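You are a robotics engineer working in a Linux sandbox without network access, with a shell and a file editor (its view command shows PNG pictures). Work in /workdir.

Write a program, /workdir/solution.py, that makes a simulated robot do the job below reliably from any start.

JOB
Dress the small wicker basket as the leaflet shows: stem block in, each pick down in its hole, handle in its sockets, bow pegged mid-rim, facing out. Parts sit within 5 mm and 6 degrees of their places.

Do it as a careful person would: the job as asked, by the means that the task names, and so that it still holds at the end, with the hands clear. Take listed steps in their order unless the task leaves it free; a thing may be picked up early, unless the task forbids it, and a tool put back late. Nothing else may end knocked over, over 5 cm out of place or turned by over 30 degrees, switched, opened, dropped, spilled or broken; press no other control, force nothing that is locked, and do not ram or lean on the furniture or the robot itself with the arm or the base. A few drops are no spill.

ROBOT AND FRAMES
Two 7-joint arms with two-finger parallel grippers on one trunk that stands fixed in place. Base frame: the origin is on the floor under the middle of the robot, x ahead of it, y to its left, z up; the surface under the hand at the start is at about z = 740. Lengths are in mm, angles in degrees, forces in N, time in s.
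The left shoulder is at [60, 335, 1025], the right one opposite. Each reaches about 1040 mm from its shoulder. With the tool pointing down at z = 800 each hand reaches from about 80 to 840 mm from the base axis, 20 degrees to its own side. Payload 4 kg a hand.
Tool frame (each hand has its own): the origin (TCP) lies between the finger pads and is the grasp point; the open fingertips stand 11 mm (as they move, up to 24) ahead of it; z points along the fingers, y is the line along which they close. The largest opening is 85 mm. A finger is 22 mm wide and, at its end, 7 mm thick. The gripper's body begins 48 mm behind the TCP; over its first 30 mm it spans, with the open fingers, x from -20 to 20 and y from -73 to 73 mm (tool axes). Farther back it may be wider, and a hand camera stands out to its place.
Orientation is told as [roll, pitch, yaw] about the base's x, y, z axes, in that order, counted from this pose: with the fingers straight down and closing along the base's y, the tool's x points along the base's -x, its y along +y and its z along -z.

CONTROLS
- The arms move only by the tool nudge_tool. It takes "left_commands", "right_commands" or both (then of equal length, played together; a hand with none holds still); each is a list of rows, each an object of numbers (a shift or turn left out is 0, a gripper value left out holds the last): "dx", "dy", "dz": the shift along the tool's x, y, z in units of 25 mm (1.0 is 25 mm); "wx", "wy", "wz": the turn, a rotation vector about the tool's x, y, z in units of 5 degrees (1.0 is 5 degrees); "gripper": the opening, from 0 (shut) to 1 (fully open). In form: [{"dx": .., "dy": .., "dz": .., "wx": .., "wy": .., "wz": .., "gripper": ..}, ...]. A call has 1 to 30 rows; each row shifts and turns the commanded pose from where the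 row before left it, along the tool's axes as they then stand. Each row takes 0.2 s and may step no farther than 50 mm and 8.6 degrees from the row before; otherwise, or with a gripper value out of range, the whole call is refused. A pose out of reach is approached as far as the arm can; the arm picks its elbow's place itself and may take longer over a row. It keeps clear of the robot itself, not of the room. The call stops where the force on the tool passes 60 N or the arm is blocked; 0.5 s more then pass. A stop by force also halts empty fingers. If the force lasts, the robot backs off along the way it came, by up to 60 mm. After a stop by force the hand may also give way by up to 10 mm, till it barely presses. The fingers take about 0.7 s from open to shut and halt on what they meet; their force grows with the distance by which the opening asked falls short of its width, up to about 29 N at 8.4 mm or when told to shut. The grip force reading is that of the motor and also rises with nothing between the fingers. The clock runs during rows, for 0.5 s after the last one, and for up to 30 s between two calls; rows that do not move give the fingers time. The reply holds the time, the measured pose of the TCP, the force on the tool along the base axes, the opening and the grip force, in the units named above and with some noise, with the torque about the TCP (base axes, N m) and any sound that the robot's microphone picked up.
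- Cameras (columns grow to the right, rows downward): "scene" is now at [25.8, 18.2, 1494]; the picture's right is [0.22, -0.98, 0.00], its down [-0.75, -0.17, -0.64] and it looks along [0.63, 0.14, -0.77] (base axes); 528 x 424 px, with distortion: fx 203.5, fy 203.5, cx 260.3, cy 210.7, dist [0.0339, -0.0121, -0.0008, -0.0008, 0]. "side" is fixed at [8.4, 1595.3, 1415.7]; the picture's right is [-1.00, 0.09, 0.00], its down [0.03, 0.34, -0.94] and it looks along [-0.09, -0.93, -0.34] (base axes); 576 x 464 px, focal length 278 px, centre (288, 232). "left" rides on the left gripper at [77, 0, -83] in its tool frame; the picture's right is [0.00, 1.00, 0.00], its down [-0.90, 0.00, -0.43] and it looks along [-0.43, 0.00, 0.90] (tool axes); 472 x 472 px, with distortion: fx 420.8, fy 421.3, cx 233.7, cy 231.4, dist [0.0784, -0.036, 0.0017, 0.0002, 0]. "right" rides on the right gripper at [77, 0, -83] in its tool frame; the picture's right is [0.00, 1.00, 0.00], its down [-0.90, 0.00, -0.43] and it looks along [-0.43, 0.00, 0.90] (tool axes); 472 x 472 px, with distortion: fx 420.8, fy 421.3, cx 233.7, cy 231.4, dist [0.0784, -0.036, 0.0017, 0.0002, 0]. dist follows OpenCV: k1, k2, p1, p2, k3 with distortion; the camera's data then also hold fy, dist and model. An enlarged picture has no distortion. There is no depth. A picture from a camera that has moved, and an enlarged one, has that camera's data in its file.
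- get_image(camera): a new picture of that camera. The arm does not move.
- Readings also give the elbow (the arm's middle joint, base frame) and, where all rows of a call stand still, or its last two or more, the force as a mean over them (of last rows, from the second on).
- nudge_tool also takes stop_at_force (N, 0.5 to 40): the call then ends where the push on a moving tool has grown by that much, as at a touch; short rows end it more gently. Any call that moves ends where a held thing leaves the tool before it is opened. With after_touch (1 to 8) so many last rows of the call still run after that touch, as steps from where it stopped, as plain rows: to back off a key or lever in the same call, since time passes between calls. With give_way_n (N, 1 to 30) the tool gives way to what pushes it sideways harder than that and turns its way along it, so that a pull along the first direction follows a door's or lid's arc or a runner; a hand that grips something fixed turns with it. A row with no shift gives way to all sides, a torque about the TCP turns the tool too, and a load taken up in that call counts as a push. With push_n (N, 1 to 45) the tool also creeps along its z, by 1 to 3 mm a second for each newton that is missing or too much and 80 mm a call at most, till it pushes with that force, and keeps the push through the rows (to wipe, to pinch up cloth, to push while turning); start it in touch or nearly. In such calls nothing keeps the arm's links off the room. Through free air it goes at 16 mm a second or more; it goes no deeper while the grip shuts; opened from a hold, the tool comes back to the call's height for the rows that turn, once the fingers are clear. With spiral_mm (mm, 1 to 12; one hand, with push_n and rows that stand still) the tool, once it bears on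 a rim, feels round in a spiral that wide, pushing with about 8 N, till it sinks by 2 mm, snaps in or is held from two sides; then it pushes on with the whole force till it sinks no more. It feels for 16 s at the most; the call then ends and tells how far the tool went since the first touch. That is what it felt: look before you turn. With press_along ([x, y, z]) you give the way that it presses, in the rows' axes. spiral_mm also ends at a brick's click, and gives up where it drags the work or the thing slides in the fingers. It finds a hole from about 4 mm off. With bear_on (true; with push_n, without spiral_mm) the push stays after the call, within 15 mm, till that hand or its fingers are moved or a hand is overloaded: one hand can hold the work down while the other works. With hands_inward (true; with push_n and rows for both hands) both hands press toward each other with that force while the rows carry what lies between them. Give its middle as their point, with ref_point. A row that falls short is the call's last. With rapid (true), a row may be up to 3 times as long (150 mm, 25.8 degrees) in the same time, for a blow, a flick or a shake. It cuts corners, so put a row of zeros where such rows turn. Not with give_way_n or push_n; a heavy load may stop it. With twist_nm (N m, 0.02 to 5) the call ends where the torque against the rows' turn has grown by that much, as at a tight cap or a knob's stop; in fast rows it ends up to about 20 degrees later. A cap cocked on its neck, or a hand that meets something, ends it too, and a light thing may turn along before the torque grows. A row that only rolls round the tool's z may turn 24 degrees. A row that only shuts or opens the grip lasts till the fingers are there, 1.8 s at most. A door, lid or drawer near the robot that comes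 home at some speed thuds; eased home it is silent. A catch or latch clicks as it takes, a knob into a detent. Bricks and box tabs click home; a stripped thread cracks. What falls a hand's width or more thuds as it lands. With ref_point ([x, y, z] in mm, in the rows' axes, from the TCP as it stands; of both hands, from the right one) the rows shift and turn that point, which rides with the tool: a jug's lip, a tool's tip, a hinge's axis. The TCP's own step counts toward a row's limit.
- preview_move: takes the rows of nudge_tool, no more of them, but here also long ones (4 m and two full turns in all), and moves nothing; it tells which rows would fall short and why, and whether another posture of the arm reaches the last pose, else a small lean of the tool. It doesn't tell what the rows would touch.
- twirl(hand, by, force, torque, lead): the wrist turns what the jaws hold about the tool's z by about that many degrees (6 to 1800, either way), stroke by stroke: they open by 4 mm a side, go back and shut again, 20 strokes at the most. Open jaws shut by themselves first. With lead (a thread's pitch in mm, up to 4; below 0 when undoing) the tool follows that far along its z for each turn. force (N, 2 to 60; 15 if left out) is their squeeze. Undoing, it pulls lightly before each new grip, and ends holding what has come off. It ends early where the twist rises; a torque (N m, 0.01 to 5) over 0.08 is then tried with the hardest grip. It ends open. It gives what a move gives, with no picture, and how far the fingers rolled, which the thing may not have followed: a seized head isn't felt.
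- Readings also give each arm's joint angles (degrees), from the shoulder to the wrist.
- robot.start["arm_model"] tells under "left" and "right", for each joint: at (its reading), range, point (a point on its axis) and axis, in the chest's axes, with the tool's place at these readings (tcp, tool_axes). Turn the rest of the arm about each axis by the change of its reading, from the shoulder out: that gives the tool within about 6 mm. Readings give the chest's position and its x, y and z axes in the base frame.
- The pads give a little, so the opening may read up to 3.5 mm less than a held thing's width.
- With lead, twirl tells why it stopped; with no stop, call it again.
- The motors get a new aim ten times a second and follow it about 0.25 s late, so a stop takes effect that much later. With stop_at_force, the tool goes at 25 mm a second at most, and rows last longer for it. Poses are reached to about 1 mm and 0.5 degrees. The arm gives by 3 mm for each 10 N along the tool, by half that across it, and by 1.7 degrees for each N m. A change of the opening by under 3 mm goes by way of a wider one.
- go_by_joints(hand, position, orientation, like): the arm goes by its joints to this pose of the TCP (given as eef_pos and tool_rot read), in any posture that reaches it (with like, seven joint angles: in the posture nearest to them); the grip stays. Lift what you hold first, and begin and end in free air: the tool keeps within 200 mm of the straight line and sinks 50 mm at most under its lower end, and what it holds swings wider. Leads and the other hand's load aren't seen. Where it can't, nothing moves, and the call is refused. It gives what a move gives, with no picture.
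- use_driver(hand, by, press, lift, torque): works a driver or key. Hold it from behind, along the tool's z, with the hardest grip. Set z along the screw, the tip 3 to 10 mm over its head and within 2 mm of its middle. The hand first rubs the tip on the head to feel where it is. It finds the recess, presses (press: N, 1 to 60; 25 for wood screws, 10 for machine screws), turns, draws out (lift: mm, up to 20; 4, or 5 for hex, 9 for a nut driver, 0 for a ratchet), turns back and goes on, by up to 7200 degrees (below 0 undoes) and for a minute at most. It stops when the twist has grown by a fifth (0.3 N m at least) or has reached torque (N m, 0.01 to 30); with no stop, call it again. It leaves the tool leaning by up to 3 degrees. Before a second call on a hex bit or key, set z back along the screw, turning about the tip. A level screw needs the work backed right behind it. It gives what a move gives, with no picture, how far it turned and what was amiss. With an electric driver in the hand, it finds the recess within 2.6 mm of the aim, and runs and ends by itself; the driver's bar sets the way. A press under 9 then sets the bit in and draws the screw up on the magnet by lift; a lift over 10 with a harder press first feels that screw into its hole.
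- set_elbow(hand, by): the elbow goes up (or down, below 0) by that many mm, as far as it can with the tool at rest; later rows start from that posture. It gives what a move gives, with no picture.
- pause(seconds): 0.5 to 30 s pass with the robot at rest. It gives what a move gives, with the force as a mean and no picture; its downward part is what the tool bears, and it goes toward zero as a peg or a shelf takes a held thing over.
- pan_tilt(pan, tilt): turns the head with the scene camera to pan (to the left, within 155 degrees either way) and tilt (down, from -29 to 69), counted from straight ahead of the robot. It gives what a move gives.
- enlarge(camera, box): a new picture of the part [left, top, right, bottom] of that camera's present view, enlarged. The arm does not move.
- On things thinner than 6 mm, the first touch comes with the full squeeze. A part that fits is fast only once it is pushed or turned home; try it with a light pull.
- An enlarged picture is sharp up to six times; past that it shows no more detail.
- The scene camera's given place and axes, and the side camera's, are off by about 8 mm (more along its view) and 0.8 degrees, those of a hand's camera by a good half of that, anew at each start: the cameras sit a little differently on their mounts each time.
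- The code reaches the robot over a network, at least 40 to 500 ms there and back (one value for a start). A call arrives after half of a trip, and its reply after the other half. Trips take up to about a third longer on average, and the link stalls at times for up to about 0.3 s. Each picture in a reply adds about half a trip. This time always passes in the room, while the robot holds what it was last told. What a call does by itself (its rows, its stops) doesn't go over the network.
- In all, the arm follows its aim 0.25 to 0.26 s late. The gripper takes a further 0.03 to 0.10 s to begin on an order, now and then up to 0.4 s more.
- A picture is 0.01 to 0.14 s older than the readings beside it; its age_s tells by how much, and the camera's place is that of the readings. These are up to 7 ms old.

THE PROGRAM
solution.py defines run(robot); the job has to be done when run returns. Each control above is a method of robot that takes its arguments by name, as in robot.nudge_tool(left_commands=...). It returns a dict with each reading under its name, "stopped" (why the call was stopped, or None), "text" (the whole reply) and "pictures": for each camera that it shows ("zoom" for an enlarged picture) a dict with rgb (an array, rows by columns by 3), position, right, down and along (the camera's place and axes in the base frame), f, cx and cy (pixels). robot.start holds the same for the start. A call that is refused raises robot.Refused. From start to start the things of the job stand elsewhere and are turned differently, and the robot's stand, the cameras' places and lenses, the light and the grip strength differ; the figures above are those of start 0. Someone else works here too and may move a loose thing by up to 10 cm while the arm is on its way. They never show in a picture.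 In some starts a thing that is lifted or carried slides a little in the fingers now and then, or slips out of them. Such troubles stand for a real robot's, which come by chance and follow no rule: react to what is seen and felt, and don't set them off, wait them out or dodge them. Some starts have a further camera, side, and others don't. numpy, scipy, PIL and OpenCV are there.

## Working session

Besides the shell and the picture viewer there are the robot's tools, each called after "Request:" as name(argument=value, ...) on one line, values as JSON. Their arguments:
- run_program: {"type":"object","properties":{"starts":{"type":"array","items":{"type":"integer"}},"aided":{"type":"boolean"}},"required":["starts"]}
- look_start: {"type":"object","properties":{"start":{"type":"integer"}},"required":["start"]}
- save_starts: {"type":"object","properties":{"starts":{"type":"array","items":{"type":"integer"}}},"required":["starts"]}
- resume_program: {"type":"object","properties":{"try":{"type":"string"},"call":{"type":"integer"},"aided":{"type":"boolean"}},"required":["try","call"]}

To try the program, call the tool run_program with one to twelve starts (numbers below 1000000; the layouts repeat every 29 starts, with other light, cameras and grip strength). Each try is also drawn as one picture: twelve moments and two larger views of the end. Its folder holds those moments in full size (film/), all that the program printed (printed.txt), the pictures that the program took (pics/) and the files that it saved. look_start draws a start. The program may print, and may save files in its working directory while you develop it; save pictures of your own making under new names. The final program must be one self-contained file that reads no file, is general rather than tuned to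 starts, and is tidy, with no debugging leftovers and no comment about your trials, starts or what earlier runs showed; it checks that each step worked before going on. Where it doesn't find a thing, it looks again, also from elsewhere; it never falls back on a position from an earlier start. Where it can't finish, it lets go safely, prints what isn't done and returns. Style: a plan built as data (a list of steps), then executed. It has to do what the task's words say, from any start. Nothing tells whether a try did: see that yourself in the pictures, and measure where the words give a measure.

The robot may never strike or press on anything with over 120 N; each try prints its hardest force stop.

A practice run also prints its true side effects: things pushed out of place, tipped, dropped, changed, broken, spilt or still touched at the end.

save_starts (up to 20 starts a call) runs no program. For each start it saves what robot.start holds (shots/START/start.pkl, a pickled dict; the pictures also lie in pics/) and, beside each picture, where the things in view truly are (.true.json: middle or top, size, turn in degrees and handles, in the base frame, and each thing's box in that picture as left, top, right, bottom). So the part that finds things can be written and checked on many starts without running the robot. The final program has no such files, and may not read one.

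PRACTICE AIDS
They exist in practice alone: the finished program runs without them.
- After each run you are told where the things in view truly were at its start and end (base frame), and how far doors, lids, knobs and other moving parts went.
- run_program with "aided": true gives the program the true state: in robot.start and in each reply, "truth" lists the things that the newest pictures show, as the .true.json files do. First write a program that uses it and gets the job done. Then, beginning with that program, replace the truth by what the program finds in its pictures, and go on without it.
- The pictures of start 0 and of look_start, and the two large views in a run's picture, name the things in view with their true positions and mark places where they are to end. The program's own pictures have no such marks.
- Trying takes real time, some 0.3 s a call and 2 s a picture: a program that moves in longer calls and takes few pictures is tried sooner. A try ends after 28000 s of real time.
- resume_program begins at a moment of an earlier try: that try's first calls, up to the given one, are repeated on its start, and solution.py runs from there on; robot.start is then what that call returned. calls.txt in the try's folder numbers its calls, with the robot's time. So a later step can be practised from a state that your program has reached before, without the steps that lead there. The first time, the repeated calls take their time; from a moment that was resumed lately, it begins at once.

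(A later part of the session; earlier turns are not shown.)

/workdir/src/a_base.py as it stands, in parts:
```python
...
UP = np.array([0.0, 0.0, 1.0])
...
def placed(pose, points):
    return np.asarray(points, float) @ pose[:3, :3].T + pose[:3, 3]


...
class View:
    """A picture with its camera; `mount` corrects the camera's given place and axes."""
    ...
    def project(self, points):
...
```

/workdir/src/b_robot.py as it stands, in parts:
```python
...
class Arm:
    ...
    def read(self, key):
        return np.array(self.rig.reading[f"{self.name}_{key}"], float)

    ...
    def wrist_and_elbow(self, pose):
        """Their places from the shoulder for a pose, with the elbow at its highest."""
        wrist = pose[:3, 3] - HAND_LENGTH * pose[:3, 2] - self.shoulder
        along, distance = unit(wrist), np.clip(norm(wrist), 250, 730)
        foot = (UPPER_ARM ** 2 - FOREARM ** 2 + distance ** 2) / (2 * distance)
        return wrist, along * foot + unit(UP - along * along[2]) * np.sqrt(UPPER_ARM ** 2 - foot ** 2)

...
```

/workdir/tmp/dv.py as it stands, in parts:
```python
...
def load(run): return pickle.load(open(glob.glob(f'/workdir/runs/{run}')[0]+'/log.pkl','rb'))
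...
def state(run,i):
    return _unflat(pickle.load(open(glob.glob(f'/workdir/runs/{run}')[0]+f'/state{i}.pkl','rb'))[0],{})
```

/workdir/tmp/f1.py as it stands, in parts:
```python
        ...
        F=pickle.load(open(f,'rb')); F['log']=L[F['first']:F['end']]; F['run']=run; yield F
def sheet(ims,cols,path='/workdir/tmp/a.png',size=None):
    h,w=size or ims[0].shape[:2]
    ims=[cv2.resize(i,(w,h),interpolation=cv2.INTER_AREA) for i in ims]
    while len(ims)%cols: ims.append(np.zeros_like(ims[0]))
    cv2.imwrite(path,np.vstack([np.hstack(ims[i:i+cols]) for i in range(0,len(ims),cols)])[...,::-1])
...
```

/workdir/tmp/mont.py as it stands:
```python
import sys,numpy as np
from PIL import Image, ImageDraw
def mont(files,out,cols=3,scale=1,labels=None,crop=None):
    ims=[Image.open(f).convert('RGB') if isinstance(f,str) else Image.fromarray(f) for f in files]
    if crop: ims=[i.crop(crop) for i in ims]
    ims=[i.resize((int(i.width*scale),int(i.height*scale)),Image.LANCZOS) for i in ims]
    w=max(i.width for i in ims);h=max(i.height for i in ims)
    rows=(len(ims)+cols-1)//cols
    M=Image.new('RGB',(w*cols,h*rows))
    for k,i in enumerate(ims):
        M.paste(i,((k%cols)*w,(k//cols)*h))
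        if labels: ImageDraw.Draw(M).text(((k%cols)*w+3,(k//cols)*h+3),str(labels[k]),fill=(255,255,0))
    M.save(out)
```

```bash
cd /workdir && sed -n 400,780p src/f_job.py; cat src/g_plan.py
```

```text
    def lay_down(self, move):
        tool = move.goal @ inverse(move.arm.hold)
        self.travel(move.arm, shifted(tool, UP * 50))
        move.arm.feel(shifted(tool, UP * move.drop), 3)
        move.thing.lost = True
        self.release(move)

    def table_places(self, thing, turns):
        """Free poses for a thing on the table before the basket, the roomiest first."""
        obstacles, options = self.obstacles(thing), []
        for turn, ahead, aside in itertools.product(turns, range(100, 241, 20), range(-90, 91, 30)):
            shape = thing.balls(pose_of(np.zeros(3), turn))
            place = placed(self.basket.pose, [-ahead, aside, 0]) - shape[:, :3].mean(0)
            pose = pose_of(at_height(place, TABLE + 1 - lowest(shape)), turn)
            shape = thing.balls(pose)
            if self.on_table(shape):
                gaps = cdist(shape[:, :2], obstacles[:, :2]) - shape[:, 3:] - obstacles[:, 3]
                options.append((min(gaps.min(), 60) - 0.05 * ahead - 0.02 * abs(aside), pose))
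        return [pose for _, pose in sorted(options, key=lambda option: -option[0])]

    def choose_move(self, thing, base, seats):
        """A move to one of the seats or, for a fallen pick, to a place from which there is one."""
        obstacles = self.obstacles(thing)
        if thing.at_home or thing.kind not in LENGTHS:
            moves = (plan_move(self.arms, thing, upright_pinches(thing.kind), base, seats, obstacles, slack)
                     for slack in SLACKS)
        else:
            moves = (move for slack in SLACKS for move in self.fallen_moves(thing, base, seats, obstacles, slack))
        move = next(filter(None, moves), None)
        if move is None:
            raise HemmedIn(f"no way to take the {thing.kind} and set it down")
        return move

    def fallen_moves(self, thing, base, seats, obstacles, slack):
        """Tries the ways in which a fallen thing may be moved, the most direct first."""
        rolls = [standing(0, 0, 0, yaw) for yaw in range(0, 360, 15)]
        seats = [seats[0] @ turn for turn in (rolls[::12] if thing.kind == "star" else rolls)]
        pinches = [pinch for pinch in pinches_for(thing)
                   if beginning(self.arms, thing, pinch, obstacles - [0, 0, 0, slack])]
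        if thing.kind != "star" or abs(thing.pose[2, 0]) > 0.95:
            yield plan_move(self.arms, thing, pinches, base, seats, obstacles, slack)
        options = []
        for toward in (-90, -70, -45, -20, 0, 20, 45, 70, 90) if pinches else ():
            for place in self.table_places(thing, [lying(thing.kind, toward)])[:1]:
                laid = Thing(thing.kind, place, thing.home)
                if then := plan_move(self.arms, laid, pinches_for(laid), base, seats, obstacles):
                    options.append((then.score, place))
        for _, place in sorted(options, key=lambda option: -option[0]):
            yield plan_move(self.arms, thing, pinches, None, [place @ roll for roll in rolls], obstacles, slack)

    def get(self, thing, base, seats, aim):
        """Gets a thing into a hand so that it can go to one of its seats; `aim` looks at its place."""
        for _ in range(4):
            if not self.holding():
                if thing.lost:
                    self.find_fallen(thing)
                move = self.choose_move(thing, base, seats)
                if move.base:
                    aim(move.arm)
                self.take(move)
            if self.move.base:
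                return self.move
            self.lay_down(self.move)
        raise Trouble(f"the {thing.kind} does not come to lie so that it can be set in")

    def measure_hold(self, move):
        """Shows a held thing's rods to the head camera and corrects its pose in the hand.

        Gives how far the tips were from where they had been thought to be.
        """
        arm, (tips, radius, length, _) = move.arm, RODS[move.thing.kind]
        length = min(length, move.pinch.point[2] - 20)
        spots = [(0.08 * ahead, placed(self.basket.pose, [-ahead, aside, 0]))
                 for ahead in (95, 120, 150, 190) for aside in (-80, -30, 30, 80)]
        backdrop = View(self.backdrop, arm.scene_mount)
        before = placed(arm.hold, tips)
        for reach in (26, 45, 26):
            sightings = []
            for tip in tips:
                for pose in plan_showing(arm, tip, length, spots, backdrop, self.obstacles()):
                    self.travel(arm, pose)
                    arm.lift_elbow()
                    arm.wait()
                    thing = arm.pose @ arm.hold
                    view = self.rig.scene_view(placed(thing, [tip - UP * 50, tip + UP * (length + 30)]),
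                                               arm.scene_mount)
                    view.cast = backdrop.cast
                    seen = find_rod(view, placed(thing, tip), thing[:3, 2], radius, length, reach)
                    if seen:
                        sightings.append((arm.pose, view.place, tip, seen))
            note("sightings", len(sightings))
            if len(sightings) >= 2 * len(tips):
                hold, misfit = fit_hold(arm.hold, move.pinch.point, sightings)
                note("hold", placed(inverse(arm.hold) @ hold, tips) - tips, misfit)
                arm.hold = hold
                if misfit < 0.7:
                    break
        else:
            raise Trouble(f"the held {move.thing.kind} cannot be measured")
        return norm(placed(arm.hold, tips) - before).max()

    def remeasure(self, move):
        """Measures the hold and fits the move to it; gives how far off it was. A hopeless hold is given up."""
        rolls = range(-180, 180, 10) if move.thing.kind in LENGTHS.keys() - {"star"} else (0,)
        try:
            off = self.measure_hold(move)
            if not replan(move, rolls, self.obstacles()) and move.thing.kind in LENGTHS:
                raise Trouble(f"the {move.thing.kind} lies too crooked in the fingers")
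        except Trouble:
            if move.thing.kind in LENGTHS:
                self.let_go()
            raise
        return off

    def way_down(self, move, heights):
        """The hand's poses at these heights over the seat. A pick's head is kept forward, off the others."""
        tool = move.goal @ inverse(move.arm.hold)
        for lean in (14, 8) if move.thing.kind in LENGTHS else ():
            swung = turned(move.goal[:3, 3], self.basket.pose[:3, 1] * -lean) @ tool
            poses = [shifted(swung, UP * height) for height in heights]
            if all(move.arm.reach(pose) > 10 and gap_at(move.arm, pose, self.obstacles()) > 2 for pose in poses):
                return poses
        return [shifted(tool, UP * height) for height in heights]

    def insert(self, move, aim):
        """Lowers the held thing's rods into their holes, feels that they are in, and lets go.

        Gives the height over its seat at which it was let go.
        """
        arm, (tips, _, _, depth) = move.arm, RODS[move.thing.kind]
        offsets = [np.zeros(3)]
        if (move.misses or not move.thing.at_home) and self.remeasure(move) < 3 and move.misses:
            aim(arm)
            offsets += list(ring(3, range(0, 360, 60)))
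        tool, points = move.goal @ inverse(arm.hold), placed(arm.hold, tips)
        over, inside = self.way_down(move, (HOVER, max(depth + 8, TABLE + RIM_TOP - 7 - move.goal[2, 3])))
        note("lean", norm(turn_between(over, tool)))
        self.travel(arm, over)
        move.misses += 1
        for offset in offsets if not arm.feel(inside, 4) else ():
            arm.settle(shifted(tool, offset + UP * (depth + 5)), points)
            arm.feel(shifted(tool, offset + UP * (move.drop or -6)), 4, step=3)
            height = (placed(arm.pose, points) - placed(tool, points))[:, 2].mean()
            note("in", (placed(arm.pose, points) - placed(tool, points)).mean(0))
            if height < depth - 7:
                across, along = self.basket.pose[:3, :2].T
                if arm.probe(3.5 * (across if abs(across @ unit(at_height(tool[:3, 1], 0))) > 0.9 else along)) < 0.08:
                    break
                self.release(move)
                return height
        arm.move(shifted(arm.aim, UP * (tool[2, 3] + HOVER - arm.aim[2, 3])), step=15)
        raise Trouble(f"the {move.thing.kind} missed its hole")

    def touch(self, arm, thing, top, force):
        """Presses on a thing's top with the shut fingers; gives how far over the point `top` it was met."""
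        pose = plan_touch(arm, top, self.obstacles(thing))
        arm.grip(0)
        self.approach(arm, shifted(pose, UP * 32))
        met = arm.feel(shifted(pose, UP * -12), force, step=4)
        height = arm.pose[2, 3] - pose[2, 3] if met else -np.inf
        note("touch", height)
        arm.move(shifted(arm.aim, UP * 70), step=20)
        return height

    def press_home(self, arm, thing, height):
        """Feels that a thing that has been let go stands at its full depth, or else sees it."""
        top = placed(thing.pose, UP * height)
        above = self.touch(arm, thing, top, 5)
        if above > 3.5:
            above = self.touch(arm, thing, top, 12)
        if above > 3.5 or above < -10 and (thing.kind == 'bow' or not is_at(self.sights(thing, top, 360), thing.kind, thing.pose)):
            thing.lost, thing.support = True, None
            raise Trouble(f"the {thing.kind} does not stand at its depth")

    def back_off(self):
        """After a trouble, raises each hand that is near to something."""
        for arm in self.arms:
            arm.aim = arm.pose
            poses = [shifted(arm.aim, UP * rise) for rise in range(0, 151, 15)]
            free = [pose for pose in poses if gap_at(arm, pose, self.obstacles()) > 12 and arm.reach(pose) > -10]
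            if free and free[0] is not poses[0]:
                arm.move(free[0], step=15)

    def let_go(self):
        """Lays on the table what a hand still holds."""
        if self.holding():
            move = self.move
            self.back_off()
            turn = (move.arm.pose @ move.arm.hold)[:3, :3]
            places = [place for place in self.table_places(move.thing, [turn])
                      if move.arm.reach(place @ inverse(move.arm.hold)) > 0]
            if not places:
                raise Trouble(f"no room to lay the {move.thing.kind} down")
            move.base, move.seat, move.drop, move.ways = None, places[0], -8, (UP, UP)
            self.lay_down(move)


# ---------------------------------------------------------------- the steps

TIME_LIMIT = 2600


class Job(Hands):
    def __init__(self, robot):
        super().__init__(robot)
        self.picks = {}
        self.planted = set()

    @property
    def out_of_time(self):
        return self.rig.reading["time_s"] > TIME_LIMIT

    def free_block(self, arm):
        """Draws the block forward, so that the fingers have room behind it."""
        pull = self.block.pose[:3, 0] * -24
        if not self.on_table(self.block.pose[:3, 3] + pull):
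            raise Trouble("the stem block cannot be drawn further forward")
        hook = plan_hook(arm, self.block, self.obstacles(self.block))
        arm.grip(0)
        self.approach(arm, shifted(hook, UP * 45))
        arm.feel(hook, 6)
        note("hook", arm.pose[:3, 3] - hook[:3, 3])
        arm.feel(shifted(arm.aim, pull), 15)
        arm.move(shifted(arm.aim, -pull / 6), shifted(arm.aim, UP * 90), step=15)

    def fetch_block(self):
        """Takes the block, unless it lies in the basket."""
        block = self.block
        arm = self.nearest_arm(self.basket.pose[:3, 3])
        for _ in range(4):
            self.locate_basket(arm)
            self.locate_block(arm)
            if block.support:
                return
            move = plan_move(self.arms, block, upright_pinches("block"), self.basket, [BLOCK_SEAT],
                             self.obstacles(block))
            if move is None:
                self.free_block(arm)
            elif move.arm is arm:
                return self.take(move)
            else:
                arm = move.arm
        raise Trouble("the fingers find no room beside the stem block")

    def lower_block(self, move):
        arm = move.arm
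        self.travel(arm, shifted(move.goal @ inverse(arm.hold), UP * 120))
        view = arm.view()
        seen = fit_held_block(view, arm.pose @ arm.hold)
        note("held block", seen is not None and (inverse(arm.pose @ arm.hold) @ seen)[:3, 3],
             seen is not None and turn_between(arm.pose @ arm.hold, seen))
        if seen is not None:
            arm.hold = inverse(arm.pose) @ seen
        pose, share = fit_outline(view, self.basket.pose, OUTLINES["basket"])
        note("hover", share, pose[:3, 3] - self.basket.pose[:3, 3])
        if move.misses or share < 0.25 or norm(pose[:3, 3] - self.basket.pose[:3, 3]) > 8:
            self.locate_basket(arm)
        move.misses += 1
        tool = move.goal @ inverse(arm.hold)
        self.travel(arm, shifted(tool, UP * 116))
        arm.feel(shifted(tool, UP * move.drop), 5)
        if arm.pose[2, 3] - tool[2, 3] > move.drop + 10:
            raise Trouble("the stem block met the basket")
        arm.settle(arm.aim)
        self.release(move)

    def seat_block(self):
        block = self.block
        if not self.holding():
            self.fetch_block()
        if self.holding():
            self.lower_block(self.move)
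        arm = self.nearest_arm(self.basket.pose[:3, 3])
        self.locate_basket(arm)
        self.locate_block(arm)
        corners = OUTLINES["block"][0]
        off = norm(placed(self.basket.pose @ BLOCK_SEAT, corners) - placed(block.pose, corners)).max()
        note("seated", off)
        if off > 6:
            raise Trouble("the stem block does not lie on the basket's floor")
        self.park_both()
        strip = [(x, y, 0) for x in (-290, 0) for y in (-200, 200)]
        self.backdrop = self.rig.scene_view(placed(self.basket.pose, strip)).picture

    def plant(self, number):
        if number in self.planted:
            return
        seat = pose_of(BLOCK_HOLES[number] - UP * HOLE_DEPTH)
        goal = self.block.pose @ seat
        if number not in self.picks:
            free = [thing for thing in self.things
                    if thing.kind == LEAFLET[number] and thing not in self.picks.values()]
            if not free:
                raise Trouble(f"no {LEAFLET[number]} pick is left")
            self.picks[number] = min(free, key=lambda thing: norm(thing.pose[:3, 3] - goal[:3, 3]))
        pick = self.picks[number]
        if pick.lost:
            self.find_fallen(pick, (self.block, seat))
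        if pick.support is self.block:
            self.press_home(self.nearest_arm(goal[:3, 3]), pick, LENGTHS[pick.kind])
        else:
            def aim(arm):
                self.locate_hole(arm, number)

            move = self.get(pick, self.block, [seat], aim)
            if self.insert(move, aim) > 3.5:
                self.press_home(move.arm, pick, LENGTHS[pick.kind])
        self.planted.add(number)

    def check_picks(self):
        """Sees which picks stand in their holes; the others are to be looked for."""
        view = self.locate_basket(self.nearest_arm(self.basket.pose[:3, 3]))
        for number, pick in self.picks.items():
            note(pick.kind, head_shares(view, pick.pose)[pick.kind])
            if number not in self.planted or head_shares(view, pick.pose)[pick.kind] < 0.25:
                pick.lost, pick.support = True, None
                self.planted.discard(number)

    def fit_handle(self):
        handle, arm = self.handle, self.nearest_arm(self.basket.pose[:3, 3])
        if handle.lost:
            self.find_fallen(handle, *[(self.basket, seat) for seat in HANDLE_SEATS])
        if handle.support is not self.basket:
            move = self.get(handle, self.basket, HANDLE_SEATS, self.locate_basket)
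            self.insert(move, self.locate_basket)
            arm = move.arm
        self.press_home(arm, handle, HANDLE_TOP + 7)

    def lower_bow(self, move):
        """Feels for the rim with the peg's slot and lets go where it has gone down over it."""
        arm, best = move.arm, (38, None)
        if move.misses:
            self.locate_basket(arm)
        move.misses += 1

        def lower(across, twist):
            tool = move.goal @ standing(across, 0, 0, twist) @ inverse(arm.hold)
            arm.move(shifted(arm.aim, UP * max(0, tool[2, 3] + 58 - arm.aim[2, 3])), step=15)
            arm.settle(shifted(tool, UP * max(58, arm.aim[2, 3] - tool[2, 3] - 30)), tolerance=1.0)
            met = arm.feel(shifted(tool, UP * -7), 3, step=4)
            note("bow in", across, twist, met, arm.pose[:3, 3] - tool[:3, 3])
            return arm.pose[2, 3] - tool[2, 3] if met else np.inf

        self.travel(arm, shifted(move.goal @ inverse(arm.hold), UP * HOVER))
        for offset in ((0, 0), (-5, 0), (5, 0), (0, 12), (0, -12), (-10, 0), (10, 0)):
            height = lower(*offset)
            if height < 15:
                return self.release(move)
            best = min(best, (height, offset), key=lambda option: option[0])
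        if best[1] is None or lower(*best[1]) > 38:
            raise Trouble("the bow's peg missed the rim")
        self.release(move)

    def peg_bow(self):
        bow, arm = self.bow, self.nearest_arm(self.basket.pose[:3, 3])
        if bow.lost:
            self.find_fallen(bow, (self.basket, BOW_SEAT))
        if bow.support is not self.basket:
            move = self.get(bow, self.basket, [BOW_SEAT], self.locate_basket)
            self.lower_bow(move)
            arm = move.arm
        self.press_home(arm, bow, KNOB + 9)
        self.straighten_bow(arm)

    def straighten_bow(self, arm):
        """The peg's slot has play, in which the bow sags; this lays its outer leg flat to the basket."""
        obstacles = self.obstacles(self.bow)
        arm = max([arm, *self.arms], key=lambda arm: min(arm.reach(plan_poke(arm, self.bow.pose, obstacles)), 10))
        self.locate_basket(arm)
        poke, inward = plan_poke(arm, self.bow.pose, obstacles), self.basket.pose[:3, 0]
        arm.grip(0)
        self.approach(arm, shifted(poke, UP * 30 - inward * 16))
        arm.settle(shifted(poke, inward * -9))
        met = arm.feel(shifted(poke, inward * 4), 6, step=0.8)
        short = (poke[:3, 3] - arm.pose[:3, 3]) @ inward
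        note("poke", met, short, arm.read("wrist_force"))
        arm.move(shifted(arm.aim, inward * -5), step=1.5)
        arm.move(shifted(poke, UP * 50 - inward * 20), step=15)
        if short > 1.5:
            raise Trouble("the bow's peg does not lie flat to the basket")


# ---------------------------------------------------------------- the plan

ATTEMPTS = 7
PICK_ORDER = (2, 3, 1, 4, 0, 5, 7, 10, 6, 11, 9, 8)


@dataclass
class Step:
    """The steps after a `vital` one cannot be taken without it."""
    name: str
    action: callable
    arguments: tuple = ()
    vital: bool = True


PICKS = [Step(f"{LEAFLET[number]} pick in hole {number + 1}", Job.plant, (number,), vital=False)
         for number in PICK_ORDER]
SECOND_LOOK = [Step("looking the picks over", Job.check_picks, vital=False), *PICKS]
PLAN = [
    Step("getting ready", Job.get_ready),
    Step("finding the stem block", Job.calibrate),
    Step("finding the first rack", Job.find_rack),
    Step("finding the second rack", Job.find_rack),
    Step("finding the handle", Job.find_handle),
    Step("finding the bow", Job.find_bow),
    Step("finding the basket", Job.find_basket),
    Step("stem block in", Job.seat_block),
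    *PICKS,
    *SECOND_LOOK,
    *SECOND_LOOK,
    Step("handle in its sockets", Job.fit_handle, vital=False),
    Step("bow pegged mid-rim", Job.peg_bow, vital=False),
]


def carry_out(job, name, action, arguments=(), attempts=ATTEMPTS):
    """Tries an action until it works, and tells whether it did."""
    for attempt in range(attempts):
        try:
            if attempt:
                with suppress(Trouble):
                    job.back_off()
            action(job, *arguments)
            return True
        except Trouble as trouble:
            print(f"{name}: {trouble}")
            note("TROUBLE", trouble)
            if isinstance(trouble, HemmedIn) or job.out_of_time:
                break
    return False


def run(robot):
    job, done = Job(robot), {step.name: False for step in PLAN}
    for step in PLAN:
        done[step.name] = carry_out(job, step.name, step.action, step.arguments)
        if not done[step.name] and (not carry_out(job, "letting go", Job.let_go) or step.vital or job.out_of_time):
            break
    carry_out(job, "clearing the hands", Job.park_both)
    undone = [name for name in done if not done[name]]
    print("Not done: " + "; ".join(undone) if undone else "The basket is dressed.")
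```

```bash
cd /workdir && cat dev/log.py && cat dev/e21.py && cat tmp/dry.py && cat tmp/sub.py && cat tmp/dv.py && ls runs | tail -5
```

```text
import pickle, traceback, time, os
LOG=[]; TAG=['']; RIG=[None]; CALLS=[0]
OUT=open('out.txt','w'); JOINTS=open('joints.txt','w')
def note(*w):
    t=RIG[0].reading.get('time_s',0) if RIG[0] else 0
    print('%4.0f'%t,*[('%.2f'%x if isinstance(x,float) else str(x).replace('\n','')) for x in w],file=OUT,flush=True)
_pic=Rig.picture
def _logged(self,camera,box=None):
    p=_pic(self,camera,box)
    LOG.append(dict(cam=camera,box=box,pic=p,pose={a.name:a.pose for a in self.arms},truth=self.reading.get('truth'),tag=TAG[0],t=self.reading.get('time_s'),
       mount={a.name:(a.mount.copy(),a.scene_mount.copy()) for a in self.arms},hold={a.name:(a.held.kind,a.hold.copy()) for a in self.arms if a.held},
       things=[(t.kind,t.pose.copy(),t.lost) for t in JOB[0].things] if JOB[0] else []))
    return p
Rig.picture=_logged
_call=Rig.call
JOB=[None]; VERBOSE=False
def _called(self,control,**k):
    RIG[0]=self; CALLS[0]+=1
    r=_call(self,control,**k)
    st=r.get('stopped')
    print(CALLS[0],'%.0f'%self.reading.get('time_s',0),control,*[np.round(self.reading[s+'_'+q]).astype(int).tolist() for s in ('left','right') for q in ('eef_pos','joint angles')],file=JOINTS,flush=True)
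    if st and 'as much as was asked' not in st and 'left the tool' not in st: note('STOP',control,st)
    for key in r:
        if 'sound' in key or 'heard' in key: note('SOUND',key,r[key])
    return r
Rig.call=_called
def save(): pickle.dump(LOG,open('log.pkl','wb'))
def truth(rig,name): return [t for t in rig.reading.get('truth') or [] if name in t['name']]
np.set_printoptions(precision=1,suppress=True,linewidth=170)

def _flat(o,memo):
    if id(o) in memo: return ('ref',id(o))
    if isinstance(o,(Job,Rig,Arm,Thing,View,Move,Pinch)):
        memo[id(o)]=1
        return ('obj',type(o).__name__,id(o),{k:_flat(v,memo) for k,v in vars(o).items() if k!='robot'})
    if isinstance(o,list): return ('list',[_flat(v,memo) for v in o])
    if isinstance(o,dict) and any(isinstance(v,(Thing,View)) for v in o.values()): return ('dict',{k:_flat(v,memo) for k,v in o.items()})
    if isinstance(o,dict): return ('val',{k:(dict(v) if isinstance(v,dict) else v) for k,v in o.items() if k!='pictures'})
    return ('val',o)
def _unflat(f,memo):
    if f[0]=='ref': return memo[f[1]]
    if f[0]=='obj':
        o=object.__new__(globals()[f[1]]); memo[f[2]]=o
        for k,v in f[3].items(): o.__dict__[k]=_unflat(v,memo)
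        return o
    if f[0]=='list': return [_unflat(v,memo) for v in f[1]]
    if f[0]=='dict': return {k:_unflat(v,memo) for k,v in f[1].items()}
    return f[1]
def snapshot(job,index):
    pickle.dump((_flat(job,{}),CALLS[0]),open(f'state{index}.pkl','wb'))
def restore(robot,run,index):
    f,CALLS[0]=pickle.load(open(f'/workdir/runs/{run}/state{index}.pkl','rb'))
    job=_unflat(f,{}); job.rig.robot=robot; job.rig.reading.update(robot.start)
    return job

_carry=carry_out; STEP=[0]
def carry_out(job,name,*a,**k):
    JOB[0]=job; TAG[0]=name; note('==',STEP[0],name,'call',CALLS[0],'pic',len(LOG)); snapshot(job,STEP[0]); STEP[0]+=1
    return _carry(job,name,*a,**k)
_run=run
def run(robot):
    try: _run(robot)
    except Exception: note('CRASH',traceback.format_exc()[-900:])
    if JOB[0]:
        j=JOB[0]
        try:
            j.rig.scene_view(placed(j.basket.pose,[(x,y,z) for x in (-90,60) for y in (-170,170) for z in (0,280)]))
            T=j.rig.reading.get('truth') or []
            note('END',[(t['name'].split()[-2][:4],t['tilt']) for t in T if t['tilt']>1])
        except Exception: pass
    save()

_ff=Finder.find_fallen; FALLS=[0]
def _find(self,thing,*places):
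    a=len(LOG); last=thing.pose; FALLS[0]+=1
    known=[(t.kind,t.pose) for t in self.standing_things()]
    try: _ff(self,thing,*places)
    finally:
        name={'bow':'gingham'}.get(thing.kind,thing.kind)
        mids=[placed(p,SHAPES[k][:,:3].min(0)/2+SHAPES[k][:,:3].max(0)/2) for k,p in known if k==thing.kind]
        T=[t for e in LOG[a:] for t in e['truth'] or [] if name in t['name'] and all(norm(k-t['centre'])>9 for k in mids)][-1:]
        est=placed(thing.pose,UP*LENGTHS.get(thing.kind,0)/2)
        note('FALLEN',thing.kind,'from',last[:3,3],[(t['centre'],t['tilt'],t['yaw']) for t in T],'est',not thing.lost and (est,round(tilt_of(thing.pose))),'pics',a)
        pickle.dump(dict(kind=thing.kind,last=last,truth=T,first=a,end=len(LOG),things=[(t.kind,t.pose) for t in self.standing_things(thing)]),open(f'fall{FALLS[0]:02}.pkl','wb'))
Finder.find_fallen=_find

# drops every pick once, on purpose; odd start numbers: over the basket, even ones: on the way
import random
RNG=random.Random(); DROPPED=[]
TIME_LIMIT=2700; SEARCH_PLACES=SEARCH_PLACES[1:2]
PLAN[:]=PLAN[:8+12+13]
_co=carry_out
def carry_out(job,name,action,arguments=(),attempts=4):
    ok=_co(job,name,action,arguments,attempts)
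    if not ok and action is Job.plant:
        p=job.picks[arguments[0]]; note('GAVEUP',p.kind)
        if p.pose[2,3]<830 and not job.holding(): p.lost=False
    return ok
_insert=Hands.insert
def _ins(self,move,aim):
    if move.thing not in DROPPED:
        DROPPED.append(move.thing)
        odd=self.basket.pose[0,3]<MODE_X
        arm=move.arm; tool=move.goal@inverse(arm.hold); over,inside=self.way_down(move,(HOVER,87))
        a=list(poses_along([arm.aim]+route(arm,over,self.obstacles())))
        def outside(p):
            q=placed(inverse(self.basket.pose),(p@arm.hold)[:3,3]); return np.hypot(q[0],max(0,abs(q[1])-98))>58
        b=[between(over,inside,s) for s in (0,.3,.6,1,1)]+[between(inside,shifted(tool,UP*40),s) for s in (.2,.4,.6,.8)]
        n=sum(map(outside,a)); poses=a+b
        k=(RNG.randrange(len(a),len(poses)) if RNG.random()<0.8 else RNG.randrange(n,len(a))) if odd else RNG.randrange(n)
        note('DROP',k,n,len(a),len(poses),norm(turn_between(over,tool)))
        arm.move(*(poses[:k+1][::-2][::-1]),step=30)
        thing,arm.held=arm.held,None; thing.pose,thing.lost=arm.pose@arm.hold,True
        arm.grip(move.pinch.width+8); arm.wait(4)
        raise Trouble('dropped on purpose')
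    return _insert(self,move,aim)
Hands.insert=_ins
MODE_X=612
_ff2=Finder.find_fallen; FAILS={}
def _find2(self,thing,*places):
    if FAILS.get(id(thing),0)>=1: raise HemmedIn('given up')
    try: _ff2(self,thing,*places)
    except Trouble:
        FAILS[id(thing)]=1; raise
Finder.find_fallen=_find2
import json,sys
exec(open('/workdir/tmp/dv.py').read())
NOTES=[]; CLOCK=[0]; MINGAP=[]
def note(*w): NOTES.append(' '.join(('%.0f'%x if isinstance(x,float) else str(x)) for x in w))
class Fake:
    Refused=KeyError
    def __init__(s,n): s.start=pickle.load(open(f'/workdir/shots/{n}/start.pkl','rb'))
def setpose(a,p):
    a.aim=p; a.rig.reading[a.name+'_eef_pos']=p[:3,3]; a.rig.reading[a.name+'_tool_rot']=Rotation.from_matrix(p[:3,:3]@TOOL_DOWN).as_euler('xyz',degrees=True)
def _move(a,*path,step=45,turn=8):
    CLOCK[0]+=0.2*len(a.rows(path,step,turn))+0.9
    r=min(a.reach(p) for p in poses_along([a.aim]+list(path)))
    if r<-12: note('!!reach',r,a.name,path[-1][:3,3])
    setpose(a,path[-1])
def _feel(a,goal,force,step=5):
    CLOCK[0]+=0.2*len(a.rows([goal],step,2))+0.9
    if sys._getframe(1).f_code.co_name=='touch': setpose(a,shifted(goal,UP*12)); return True
    if sys._getframe(1).f_code.co_name=='lower': setpose(a,shifted(goal,UP*7)); return True
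    setpose(a,goal); return False
def _grip(a,o):
    a.opening=o; CLOCK[0]+=1.5
    f=sys._getframe(1)
    a.rig.reading[a.name+'_gripper_width']=f.f_locals['move'].pinch.width if o==0 and 'move' in f.f_locals else o
def _joints(a,p,q): CLOCK[0]+=1.3; setpose(a,p)
Arm.move,Arm.feel,Arm.grip,Arm.joints_to=_move,_feel,_grip,_joints
Arm.load=lambda a:0; Arm.twisted=False; Arm.probe=lambda a,s:1; Arm.view=Arm.lift_elbow=lambda a:None; Arm.wait=lambda a,n=1:None
block_holes=lambda *a:{}; fit_block=lambda p,*a:(p,12); fit_held_block=lambda v,p:p; fit_outline=lambda v,p,o:(p,1)
head_shares=lambda v,p:dict.fromkeys(LENGTHS,1.)
class Back(View):
    def wood(s,pts):
        rays=pts.reshape(-1,3)-s.place; rays/=norm(rays)[:,None]
        o=s.job.obstacles(); o=o[::2]; d=o[:,:3]-s.place
        miss=np.sqrt((norm(d)**2-(rays@d.T)**2).clip(0))-o[:,3]-3
        hit=s.place+rays*((TABLE-s.place[2])/rays[:,2:])
        return ((miss.min(1)<0)|(hit[:,0]<s.edge))*1.
class Dry(Job):
    def setup(s,n):
        T=json.load(open(f'/workdir/shots/{n}/pics/000_scene.true.json'))['things']
        for cam in ('left','right','side'):
            f=f'/workdir/shots/{n}/pics/000_{cam}.true.json'
            if os.path.exists(f): T+=[t for t in json.load(open(f))['things'] if not any(u['name']==t['name'] and norm(np.array(u['centre'])-t['centre'])<9 for u in T)]
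        g=lambda k:[t for t in T if k in t['name']]
        b=g('stem block')[0]; s.block=s.add('block',standing(*b['centre'][:2],TABLE,b['yaw']+90))
        b=g('wicker')[0]; s.basket=s.add('basket',standing(*b['centre'][:2],TABLE,b['yaw']+90))
        b=g('bow')[0]; st=s.add('stand',standing(b['centre'][0]+6.5,b['centre'][1]+2,TABLE,0)); s.bow=s.add('bow',st.pose@BOW_ON_STAND,st)
        off=st.pose[:3,3]-[545.5,-236,TABLE]
        h=s.add('holder',standing(555+off[0],556+off[1],TABLE,0)); s.handle=s.add('handle',h.pose@HANDLE_IN_HOLDER,h)
        for y,kinds in ((-103,'cotton star berry eucalyptus willow willow'),(422,'cotton berry eucalyptus star willow willow')):
            r=s.add('rack',standing(495+off[0],y+off[1],TABLE,0))
            for k,f in zip(kinds.split(),RACK_FEET): s.add(k,r.pose@pose_of(f),r)
        s.edge=362+off[0]
        for a in s.arms: setpose(a,a.rest)
        s.rig.scene_view=lambda *a:View(s.rig.scene_frame)
    def locate_basket(s,arm,point=None):
        s.look(arm,placed(s.basket.pose,UP*104) if point is None else point,340,yaw_of(s.basket.pose))
    def locate_block(s,arm): s.look(arm,placed(s.block.pose,UP*45),360,yaw_of(s.block.pose))
    def locate_hole(s,arm,number): s.locate_basket(arm,placed(s.block.pose,BLOCK_HOLES[number]*[1,.7,1]))
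    def free_block(s,arm):
        note('!!hook'); Job.free_block(s,arm); s.block.pose=shifted(s.block.pose,s.block.pose[:3,0]*-20)
    def measure_hold(s,move):
        arm,(tips,radius,length,_)=move.arm,RODS[move.thing.kind]
        length=min(length,move.pinch.point[2]-20)
        spots=[(0.08*ahead,placed(s.basket.pose,[-ahead,aside,0])) for ahead in (95,120,150,190) for aside in (-80,-30,30,80)]
        B=Back(s.rig.scene_frame); B.job=s; B.edge=s.edge
        for tip in tips:
            t=time.time(); P=plan_showing(arm,tip,length,spots,B,s.obstacles()); th=P[1]@arm.hold
            note('show',move.thing.kind,arm.name,(placed(th,tip)-s.basket.pose[:3,3]).round(),'lean',[round(tilt_of(p@arm.hold)) for p in P],'sides',[round(heading(placed(inverse(p@arm.hold),B.place)-tip)) for p in P],'turn',round(sum(norm(turn_between(*q)) for q in zip(P,P[1:]))),'tool',[round(180-tilt_of(p)) for p in P],'reach',[round(arm.reach(p)) for p in P],'%.1fs'%(time.time()-t))
            for p in P: s.travel(arm,p)
        return 0
    def insert(s,move,aim):
        if MISS and move.thing.at_home:
            tool=move.goal@inverse(move.arm.hold); s.travel(move.arm,shifted(tool,UP*HOVER)); move.misses=1
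        return Job.insert(s,move,aim)
MISS=False
_route=route
def route(arm,goal,obstacles):
    t=time.time()
    def d(p):
        w,e=arm.wrist_and_elbow(p); f=unit(w-e)@p[:3,:3]
        return f"{p[:3,3].round()} tilt {180-tilt_of(p):.0f} to {heading(p[:3,2]):.0f} cam {heading(p[:3,0]):.0f} wrist {norm(w):.0f} bend {np.degrees(np.arccos(f[2])):.0f} roll {heading(f):.0f} gap {gap_at(arm,p,obstacles):.0f}"
    try: return _route(arm,goal,obstacles)
    finally:
        if time.time()-t>4: print('   SLOW %.0fs'%(time.time()-t),arm.name,arm.held and arm.held.kind,sys._getframe(3).f_code.co_name,d(arm.aim),'->',d(goal),flush=True)
def dry(n,steps=PLAN[7:]):
    j=Dry(Fake(n)); j.setup(n); NOTES.clear(); CLOCK[0]=0
    for st in steps:
        try: getattr(j,st.action.__name__)(*st.arguments)
        except Trouble as t:
            note('!!',st.name,t)
            for a in j.arms: a.held=None; setpose(a,a.rest)
    j.park_both()
    return j
if __name__=='__main__':
    MISS='miss' in sys.argv
    for n in [int(a) for a in sys.argv[1:] if a.isdigit()] or range(29):
        t=time.time(); j=dry(n)
        takes=[x.split() for x in NOTES if x.startswith('take')]
        print(n,'%.0fs cpu %.0fs'%(time.time()-t,CLOCK[0]),j.basket.pose[:2,3],' '.join(f"{x[2][0]}{wrap(float(x[4])):.0f}/{x[6]}/{x[10]}" for x in takes),'loose',sum('loosened' in x for x in NOTES),[x for x in NOTES if x.startswith('!!')],flush=True)
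        print('   leans',[x[5:] for x in NOTES if x.startswith('lean')]) if 'l' in sys.argv else 0
        if 'v' in sys.argv: print(*[x for x in NOTES if x.startswith('show')],sep='\n')
def sub(p,*pairs):
    p='/workdir/'+p; s=open(p).read()
    for a,b in pairs:
        assert a in s,(p,a)
        s=s.replace(a,b)
    open(p,'w').write(s)
def cut(p,a,b,new):
    p='/workdir/'+p; s=open(p).read(); i=s.index(a); j=s.index(b,i) if b else len(s)
    open(p,'w').write(s[:i]+new+s[j:])
import sys,glob,pickle,time,os
sys.path.insert(0,'/workdir/tmp')
from mont import mont
for _f in sorted(glob.glob('/workdir/src/*.py')): exec(open(_f).read())
np.set_printoptions(precision=2,suppress=True,linewidth=170)
def load(run): return pickle.load(open(glob.glob(f'/workdir/runs/{run}')[0]+'/log.pkl','rb'))
def u8(a,lo=0,hi=255):
    a=(np.clip((np.asarray(a,float)-lo)/(hi-lo),0,1)*255).astype(np.uint8)
    return np.ascontiguousarray(a if a.ndim==3 else np.dstack([a]*3))
def tr(e,name): return [t for t in e['truth'] if name in t['name']]
S11=[1,6,8,9,17,20,24,31,33,45,52,55]
_src=open('/workdir/dev/log.py').read()
exec(_src[_src.index("def _flat"):_src.index("def snapshot")])
def state(run,i):
    return _unflat(pickle.load(open(glob.glob(f'/workdir/runs/{run}')[0]+f'/state{i}.pkl','rb'))[0],{})
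035_start0
036_start30
036_start9
037_start36
037_start58
```

```bash
cd /workdir && cat src/c_parts.py && sed -n 170,257p src/d_vision.py
```

```text
# ---------------------------------------------------------------- the kit
# A thing's frame has its origin at the middle of its foot; x points from front to back.
# The bow's origin is the top of its peg's slot.

TABLE = 740.0
BLOCK = np.array([56.0, 252.0, 45.0])
RACK = np.array([190.0, 116.0, 40.0])
HOLDER = np.array([312.0, 36.0, 34.0])
STAND = np.array([60.0, 90.0, 12.0])
RIM_TOP, RIM_RADIUS, RIM_STRAIGHT = 110.0, 56.0, 98.0
HANDLE_TOP, HANDLE_SPAN = 195.0, 141.0
KNOB = 24.0
PEG_LEG = np.array([-11.0, 0.0, -12.0])
STEM, TWINE = 6.0, 10.0
LENGTHS = {"berry": 155, "cotton": 149, "star": 166, "eucalyptus": 171, "willow": 205}
LEAFY = ("eucalyptus", "willow")

RACK_FEET = np.array([(x, y, 10.0) for x in (-75, 0, 75) for y in (-38, 38)])
HANDLE_IN_HOLDER = pose_of([0, 0, 8.0])
BOW_ON_STAND = pose_of([0, 0, 111.0])

# The leaflet: the block's back row and its front row, each from left to right.
BLOCK_HOLES = np.array([(18, 94.5 - 42 * index, 45) for index in range(6)]
                       + [(-18, 115.5 - 42 * index, 45) for index in range(6)])
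LEAFLET = ["eucalyptus", "willow", "willow", "willow", "willow", "eucalyptus",
           "berry", "cotton", "star", "star", "cotton", "berry"]
HOLE_DEPTH, SOCKET_DEPTH = 35.0, 33.0
BLOCK_SEAT = pose_of([0, 0, 6.0])
HANDLE_SEATS = [standing(0, 0, 105 - SOCKET_DEPTH, yaw) for yaw in (-90, 90)]
BOW_SEAT = pose_of([-RIM_RADIUS, 0, RIM_TOP])


def rectangle(size, grow=0.0, pitch=4.0):
    """Points along the outline of a box's top, and the outward directions there."""
    points, normals = [], []
    for axis, sign in itertools.product((0, 1), (-1, 1)):
        normal, along = np.eye(3)[axis] * sign, np.eye(3)[1 - axis]
        reach = size[1 - axis] / 2 + grow - pitch
        for offset in np.linspace(-reach, reach, int(2 * reach / pitch) + 1):
            points.append(normal * (size[axis] / 2 + grow) + along * offset + UP * size[2])
            normals.append(normal)
    return np.array(points), np.array(normals)


def oval(radius, z, pitch=4.0):
    """Points along the basket's rim at this radius, and the outward directions there."""
    points, normals = [], []
    for sign in (-1, 1):
        for y in np.arange(-RIM_STRAIGHT, RIM_STRAIGHT, pitch):
            points.append([sign * radius, sign * y, z])
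            normals.append([sign, 0, 0])
        for angle in np.arange(0, 180, np.degrees(pitch / radius)):
            points.append(sign * (level(angle) * radius + [0, RIM_STRAIGHT, 0]) + UP * z)
            normals.append(sign * level(angle))
    return np.array(points), np.array(normals, float)


def filled(size, pitch=4.0):
    """Points all over a box's top."""
    spans = [np.linspace(-side / 2 + pitch / 2, side / 2 - pitch / 2, int(side / pitch)) for side in size[:2]]
    return at_height(grid(*spans).reshape(-1, 2), size[2])


def balls(points, radius):
    """Rows of (x, y, z, radius)."""
    points = np.reshape(points, (-1, 3))
    return np.c_[points, np.full(len(points), radius, float)]


def lowest(solids):
    return (solids[:, 2] - solids[:, 3]).min()


def box_balls(size, radius=10):
    return np.vstack([balls(at_height(filled(size, 1.6 * radius), z), radius)
                      for z in np.arange(size[2] - radius, 0, -2 * radius)])


def head_balls(kind, *parts):
    return np.array([(0, y, LENGTHS[kind] - depth, radius) for y, depth, radius in parts], float)


def handle_line():
    """Points along the handle, from one peg's tip to the other's."""
    arch = [(HANDLE_SPAN * np.cos(angle), 0, 50 + (HANDLE_TOP - 50) * np.sin(angle) ** 0.8)
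            for angle in np.linspace(0, np.pi, 47)[1:-1]]
    leg = np.array([(HANDLE_SPAN, 0, z) for z in range(6, 62, 9)])
    return np.vstack([leg, arch, leg[::-1] * [-1, 1, 1]])


HEADS = {
    "willow": head_balls("willow", (0, 12, 9), (0, 28, 19), (0, 44, 20), (0, 60, 20), (0, 78, 16)),
    "eucalyptus": head_balls("eucalyptus", (0, 16, 16), (0, 33, 18.5), (0, 52, 18)),
    "berry": head_balls("berry", (0, 17, 16.5), (0, 25, 15)),
    "cotton": head_balls("cotton", (0, 16.5, 16.5)),
    "star": head_balls("star", (0, 4, 4), (0, 11, 6), (0, 20, 7), (-8, 17, 6), (8, 17, 6),
                       (-15, 15, 4), (15, 15, 4), (-9, 31, 5), (9, 31, 5)),
}
SHAPES = {
    "block": box_balls(BLOCK), "rack": box_balls(RACK), "holder": box_balls(HOLDER),
    "stand": np.vstack([box_balls(STAND, 8),
                        balls([(0, y, z) for y in range(-24, 25, 12) for z in range(21, 106, 12)], 7)]),
    "basket": np.vstack([balls(oval(RIM_RADIUS, RIM_TOP - 6, 6)[0], 6)]
                        + [balls(oval(RIM_RADIUS - 8 + z / 16, z, 11)[0], 6) for z in (88, 70, 52, 34, 14)]),
    "handle": balls(handle_line(), 7),
    "bow": np.vstack([balls([UP * KNOB], 9), balls([(x, 0, z) for x in (-8, 8) for z in range(-45, 10, 9)], 6),
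                      balls([(-16, y, z) for y in range(-32, 33, 16) for z in (-20, -38, -56, -74)], 9)]),
    **{kind: np.vstack([balls([UP * z for z in range(4, LENGTHS[kind] - 25, 8)], 3.5), head])
       for kind, head in HEADS.items()},
}


@dataclass(eq=False)
class Thing:
    """`home` is where it stood in the kit; `lost` says that it has to be looked for.

    `foiled` are the hand's poses at which it has been tried in vain.
    """
    kind: str
    pose: np.ndarray
    home: np.ndarray
    support: "Thing" = None
    lost: bool = False
    foiled: tuple = ()

    @property
    def at_home(self):
        return np.allclose(self.pose, self.home)

    def balls(self, pose=None):
        shape = SHAPES[self.kind]
        return np.c_[placed(self.pose if pose is None else pose, shape[:, :3]), shape[:, 3]]


def lying(kind, toward):
    """The axes of a pick that lies on the table with its tip toward a heading."""
    rise = 0 if kind == "star" else np.degrees(14 / (LENGTHS[kind] - 25))
    return spin(UP * toward) @ spin([0, rise - 90, 0])

def head_shares(view, pose):
    """For each kind of pick, how much it looks as if one stood at this pose."""
    patch = at_height(grid(np.arange(-4, 4.1), np.arange(-9, 9.1)).reshape(-1, 2), 0)
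    tones = np.array(list(HEAD_TONES.values()))
    shares = {}
    for kind, length in LENGTHS.items():
        seen = view.tones(placed(pose, patch + UP * (length - 18)))[:, None, :2]
        shares[kind] = np.mean(norm((seen - tones) * [1, 2]).argmin(1) == list(HEAD_TONES).index(kind))
    return shares


def find_rod(view, tip, axis, radius, length, reach):
    """A brown rod before the table, near its expected tip and axis: two points of it, or None."""
    sight = unit(view.place - tip)
    side = unit(np.cross(axis, sight))
    ups, across = np.arange(-reach - 10, length, 0.5), np.arange(-reach - 14, reach + 14, 0.25)
    colours = view.colours(tip + ups[:, None, None] * axis + across[:, None] * side)
    warmth = (colours[..., 0] - colours[..., 2] * np.exp(view.cast + 0.1)) / np.median(colours[..., 2])
    brown = np.clip(warmth / 0.25, 0, 1)
    core = ndimage.uniform_filter1d(brown, int(6 * radius) | 1, axis=1)
    flank = int(4 * (2 * radius + 3))
    ridge = core - np.maximum(np.roll(core, flank, 1), np.roll(core, -flank, 1))

    def along_line(image, offsets):
        columns = np.rint((offsets - across[0]) * 4).astype(int).clip(0, len(across) - 1)
        return image[np.arange(len(ups)), columns]

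    ends = grid(np.arange(-reach, reach + 0.1), np.arange(-reach, reach + 0.1)).reshape(-1, 2)
    ends = ends[np.abs(ends[:, 0] - ends[:, 1]) <= 0.3 * length]
    lines = ends[:, :1] + (ends[:, 1:] - ends[:, :1]) * ups / length
    line = lines[along_line(ridge, lines)[:, ups > 0].mean(1).argmax()]
    evidence = np.cumsum((along_line(ridge, line) - 0.3)[::-1])[::-1]
    if evidence.max() < 0.25 * length:
        return None
    rows = (along_line(ridge, line) > 0.4) & (ups > ups[evidence.argmax()] + 4)
    if rows.sum() < 16:
        return None
    for _ in range(2):
        weights = brown[rows] * (np.abs(across - line[rows, None]) < radius + 3.5) + 1e-9
        middles = weights @ across / weights.sum(1)
        good = np.abs(middles - line[rows]) <= max(0.4, np.percentile(np.abs(middles - line[rows]), 80))
        slope, offset = np.polyfit(ups[rows][good], middles[good], 1)
        line = offset + slope * ups
    strength = along_line(ndimage.uniform_filter1d(warmth, int(4 * radius) | 1, axis=1), line)
    first = np.flatnonzero(rows)[:16]
    evidence = np.cumsum((strength - 0.4 * np.median(strength[first]))[::-1])[::-1]
    end = ups[np.where(np.abs(ups - ups[first[0]] + 4) < 8, evidence, -np.inf).argmax()]
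    end += 0.5 * radius * abs(sight @ axis) / np.sqrt(1 - (sight @ axis) ** 2)
    return [tip + axis * up + side * (offset + slope * up) for up in (end, length)]


def fit_hold(hold, pinch, sightings):
    """Refits a held thing's pose in the hand to sightings of its rods.

    A sighting is (tool pose, camera place, the rod's tip in the thing's frame, the two points seen).
    Gives the pose and the worst misfit.
    """
    def posed(values):
        return hold @ pose_of(values[:3]) @ turned(pinch, values[3:6])

    def misfits(values):
        errors = []
        for tool, camera, tip, (low, high) in sightings:
            side = unit(np.cross(high - low, camera - low))
            up = unit(np.cross(camera - low, side))
            foot, top = placed(tool @ posed(values), [tip, tip + UP * norm(high - low)]) - values[6:]
            errors += [(foot - low) @ side, (foot - low) @ up / 2,
                       (top - high) @ side * min(1, norm(high - low) / 80)]
        return np.array(errors)

    leeway = np.array([4, 4, 4, 8, 8, 8, 1, 1, 1])
    fit = least_squares(lambda values: np.r_[misfits(values) / 0.3, values / leeway], np.zeros(9))
    return posed(fit.x), float(np.abs(misfits(fit.x)).max())


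def fit_mount(block, sightings, leeway):
    """Fits a camera's mount and the block's pose to sightings (picture, holes' numbers, pixels)."""
    def posed(values):
        return standing(*(block[:3, 3] + values[6:9]), yaw_of(block) + values[9])

    def misfits(values):
        return np.concatenate([View(picture, values[:6]).project(placed(posed(values), BLOCK_HOLES[numbers]))
                               - pixels for picture, numbers, pixels in sightings]).ravel()

    fit = least_squares(lambda values: np.r_[misfits(values), 0.3 * values / leeway], np.zeros(10),
                        x_scale=leeway, loss="soft_l1", f_scale=0.7)
    return fit.x[:6], posed(fit.x), float(np.std(misfits(fit.x)))
```

```bash
cd /workdir && cat > tmp/oc.py <<'EOF'
exec(open('/workdir/tmp/dv.py').read())
def links(arm,pose):
    w,e=arm.wrist_and_elbow(pose)
    return np.vstack([np.linspace(a,b,22) for a,b in ((0*e,e),(e,w))])+arm.shoulder
rows=[];ims=[]
for run in ('037_start36','037_start58','036_start30','036_start9'):
    L=load(run); j=state(run,8)
    for i,e in enumerate(L):
        if e['cam']=='scene' and e['hold'] and e['box']:
            name,(kind,hold)=list(e['hold'].items())[0]
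            arm=[a for a in j.arms if a.name==name][0]
            v=View(e['pic'],e['mount'][name][1]); th=e['pose'][name]@hold
            ends=placed(th,[UP*0,UP*75])
            s=np.linspace(ends,v.place,60).reshape(-1,3)
            d=cdist(links(arm,e['pose'][name]),s).min()
            rows.append((d,run,i,kind,e['t']))
            im=v.rgb.copy()
            p=v.project(ends).astype(int)
            for q in p: cv2.circle(im,tuple(map(int,q)),9,(255,0,0),1)
            im=cv2.resize(im,(220,176)); cv2.putText(im,'%.0f'%d,(3,18),0,0.6,(255,0,0),2); ims.append((d,im))
print(len(rows)); print(np.sort([r[0] for r in rows]).round())
ims.sort(key=lambda x:x[0])
ims=[im for d,im in ims][:48]
cv2.imwrite('/workdir/tmp/a.png',np.vstack([np.hstack(ims[i:i+8]) for i in range(0,len(ims)-7,8)])[...,::-1])
EOF
python tmp/oc.py
```

```text
217
[  5.   6.   7.   8.   9.   9.   9.  10.  14.  14.  15.  15.  15.  17.  18.  18.  18.  19.  21.  23.  25.  30.  30.  30.  32.  35.  40.  40.  42.  48.  49.  56.  58.
  59.  63.  70.  74.  79.  79.  79.  81.  81.  86.  98. 101. 103. 104. 105. 106. 106. 108. 112. 113. 115. 116. 119. 120. 121. 125. 126. 126. 128. 129. 130. 132. 133.
 143. 143. 144. 144. 145. 147. 147. 148. 152. 152. 153. 156. 157. 159. 162. 163. 165. 168. 168. 168. 169. 170. 170. 175. 176. 179. 179. 179. 181. 182. 183. 184. 185.
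 185. 186. 186. 189. 190. 190. 191. 194. 197. 201. 201. 201. 202. 202. 202. 203. 203. 205. 206. 208. 210. 210. 211. 214. 219. 223. 226. 226. 229. 231. 233. 233. 234.
 235. 235. 236. 236. 236. 238. 238. 239. 239. 239. 239. 239. 239. 242. 242. 243. 243. 243. 243. 245. 245. 245. 246. 246. 246. 246. 246. 246. 247. 247. 247. 248. 249.
 250. 250. 250. 250. 251. 251. 252. 252. 252. 252. 252. 252. 253. 253. 253. 253. 254. 254. 254. 254. 255. 255. 256. 257. 258. 258. 258. 258. 258. 258. 259. 260. 260.
 261. 261. 262. 262. 262. 263. 266. 267. 273. 275. 275. 275. 275. 277. 281. 281. 290. 292. 299.]
```

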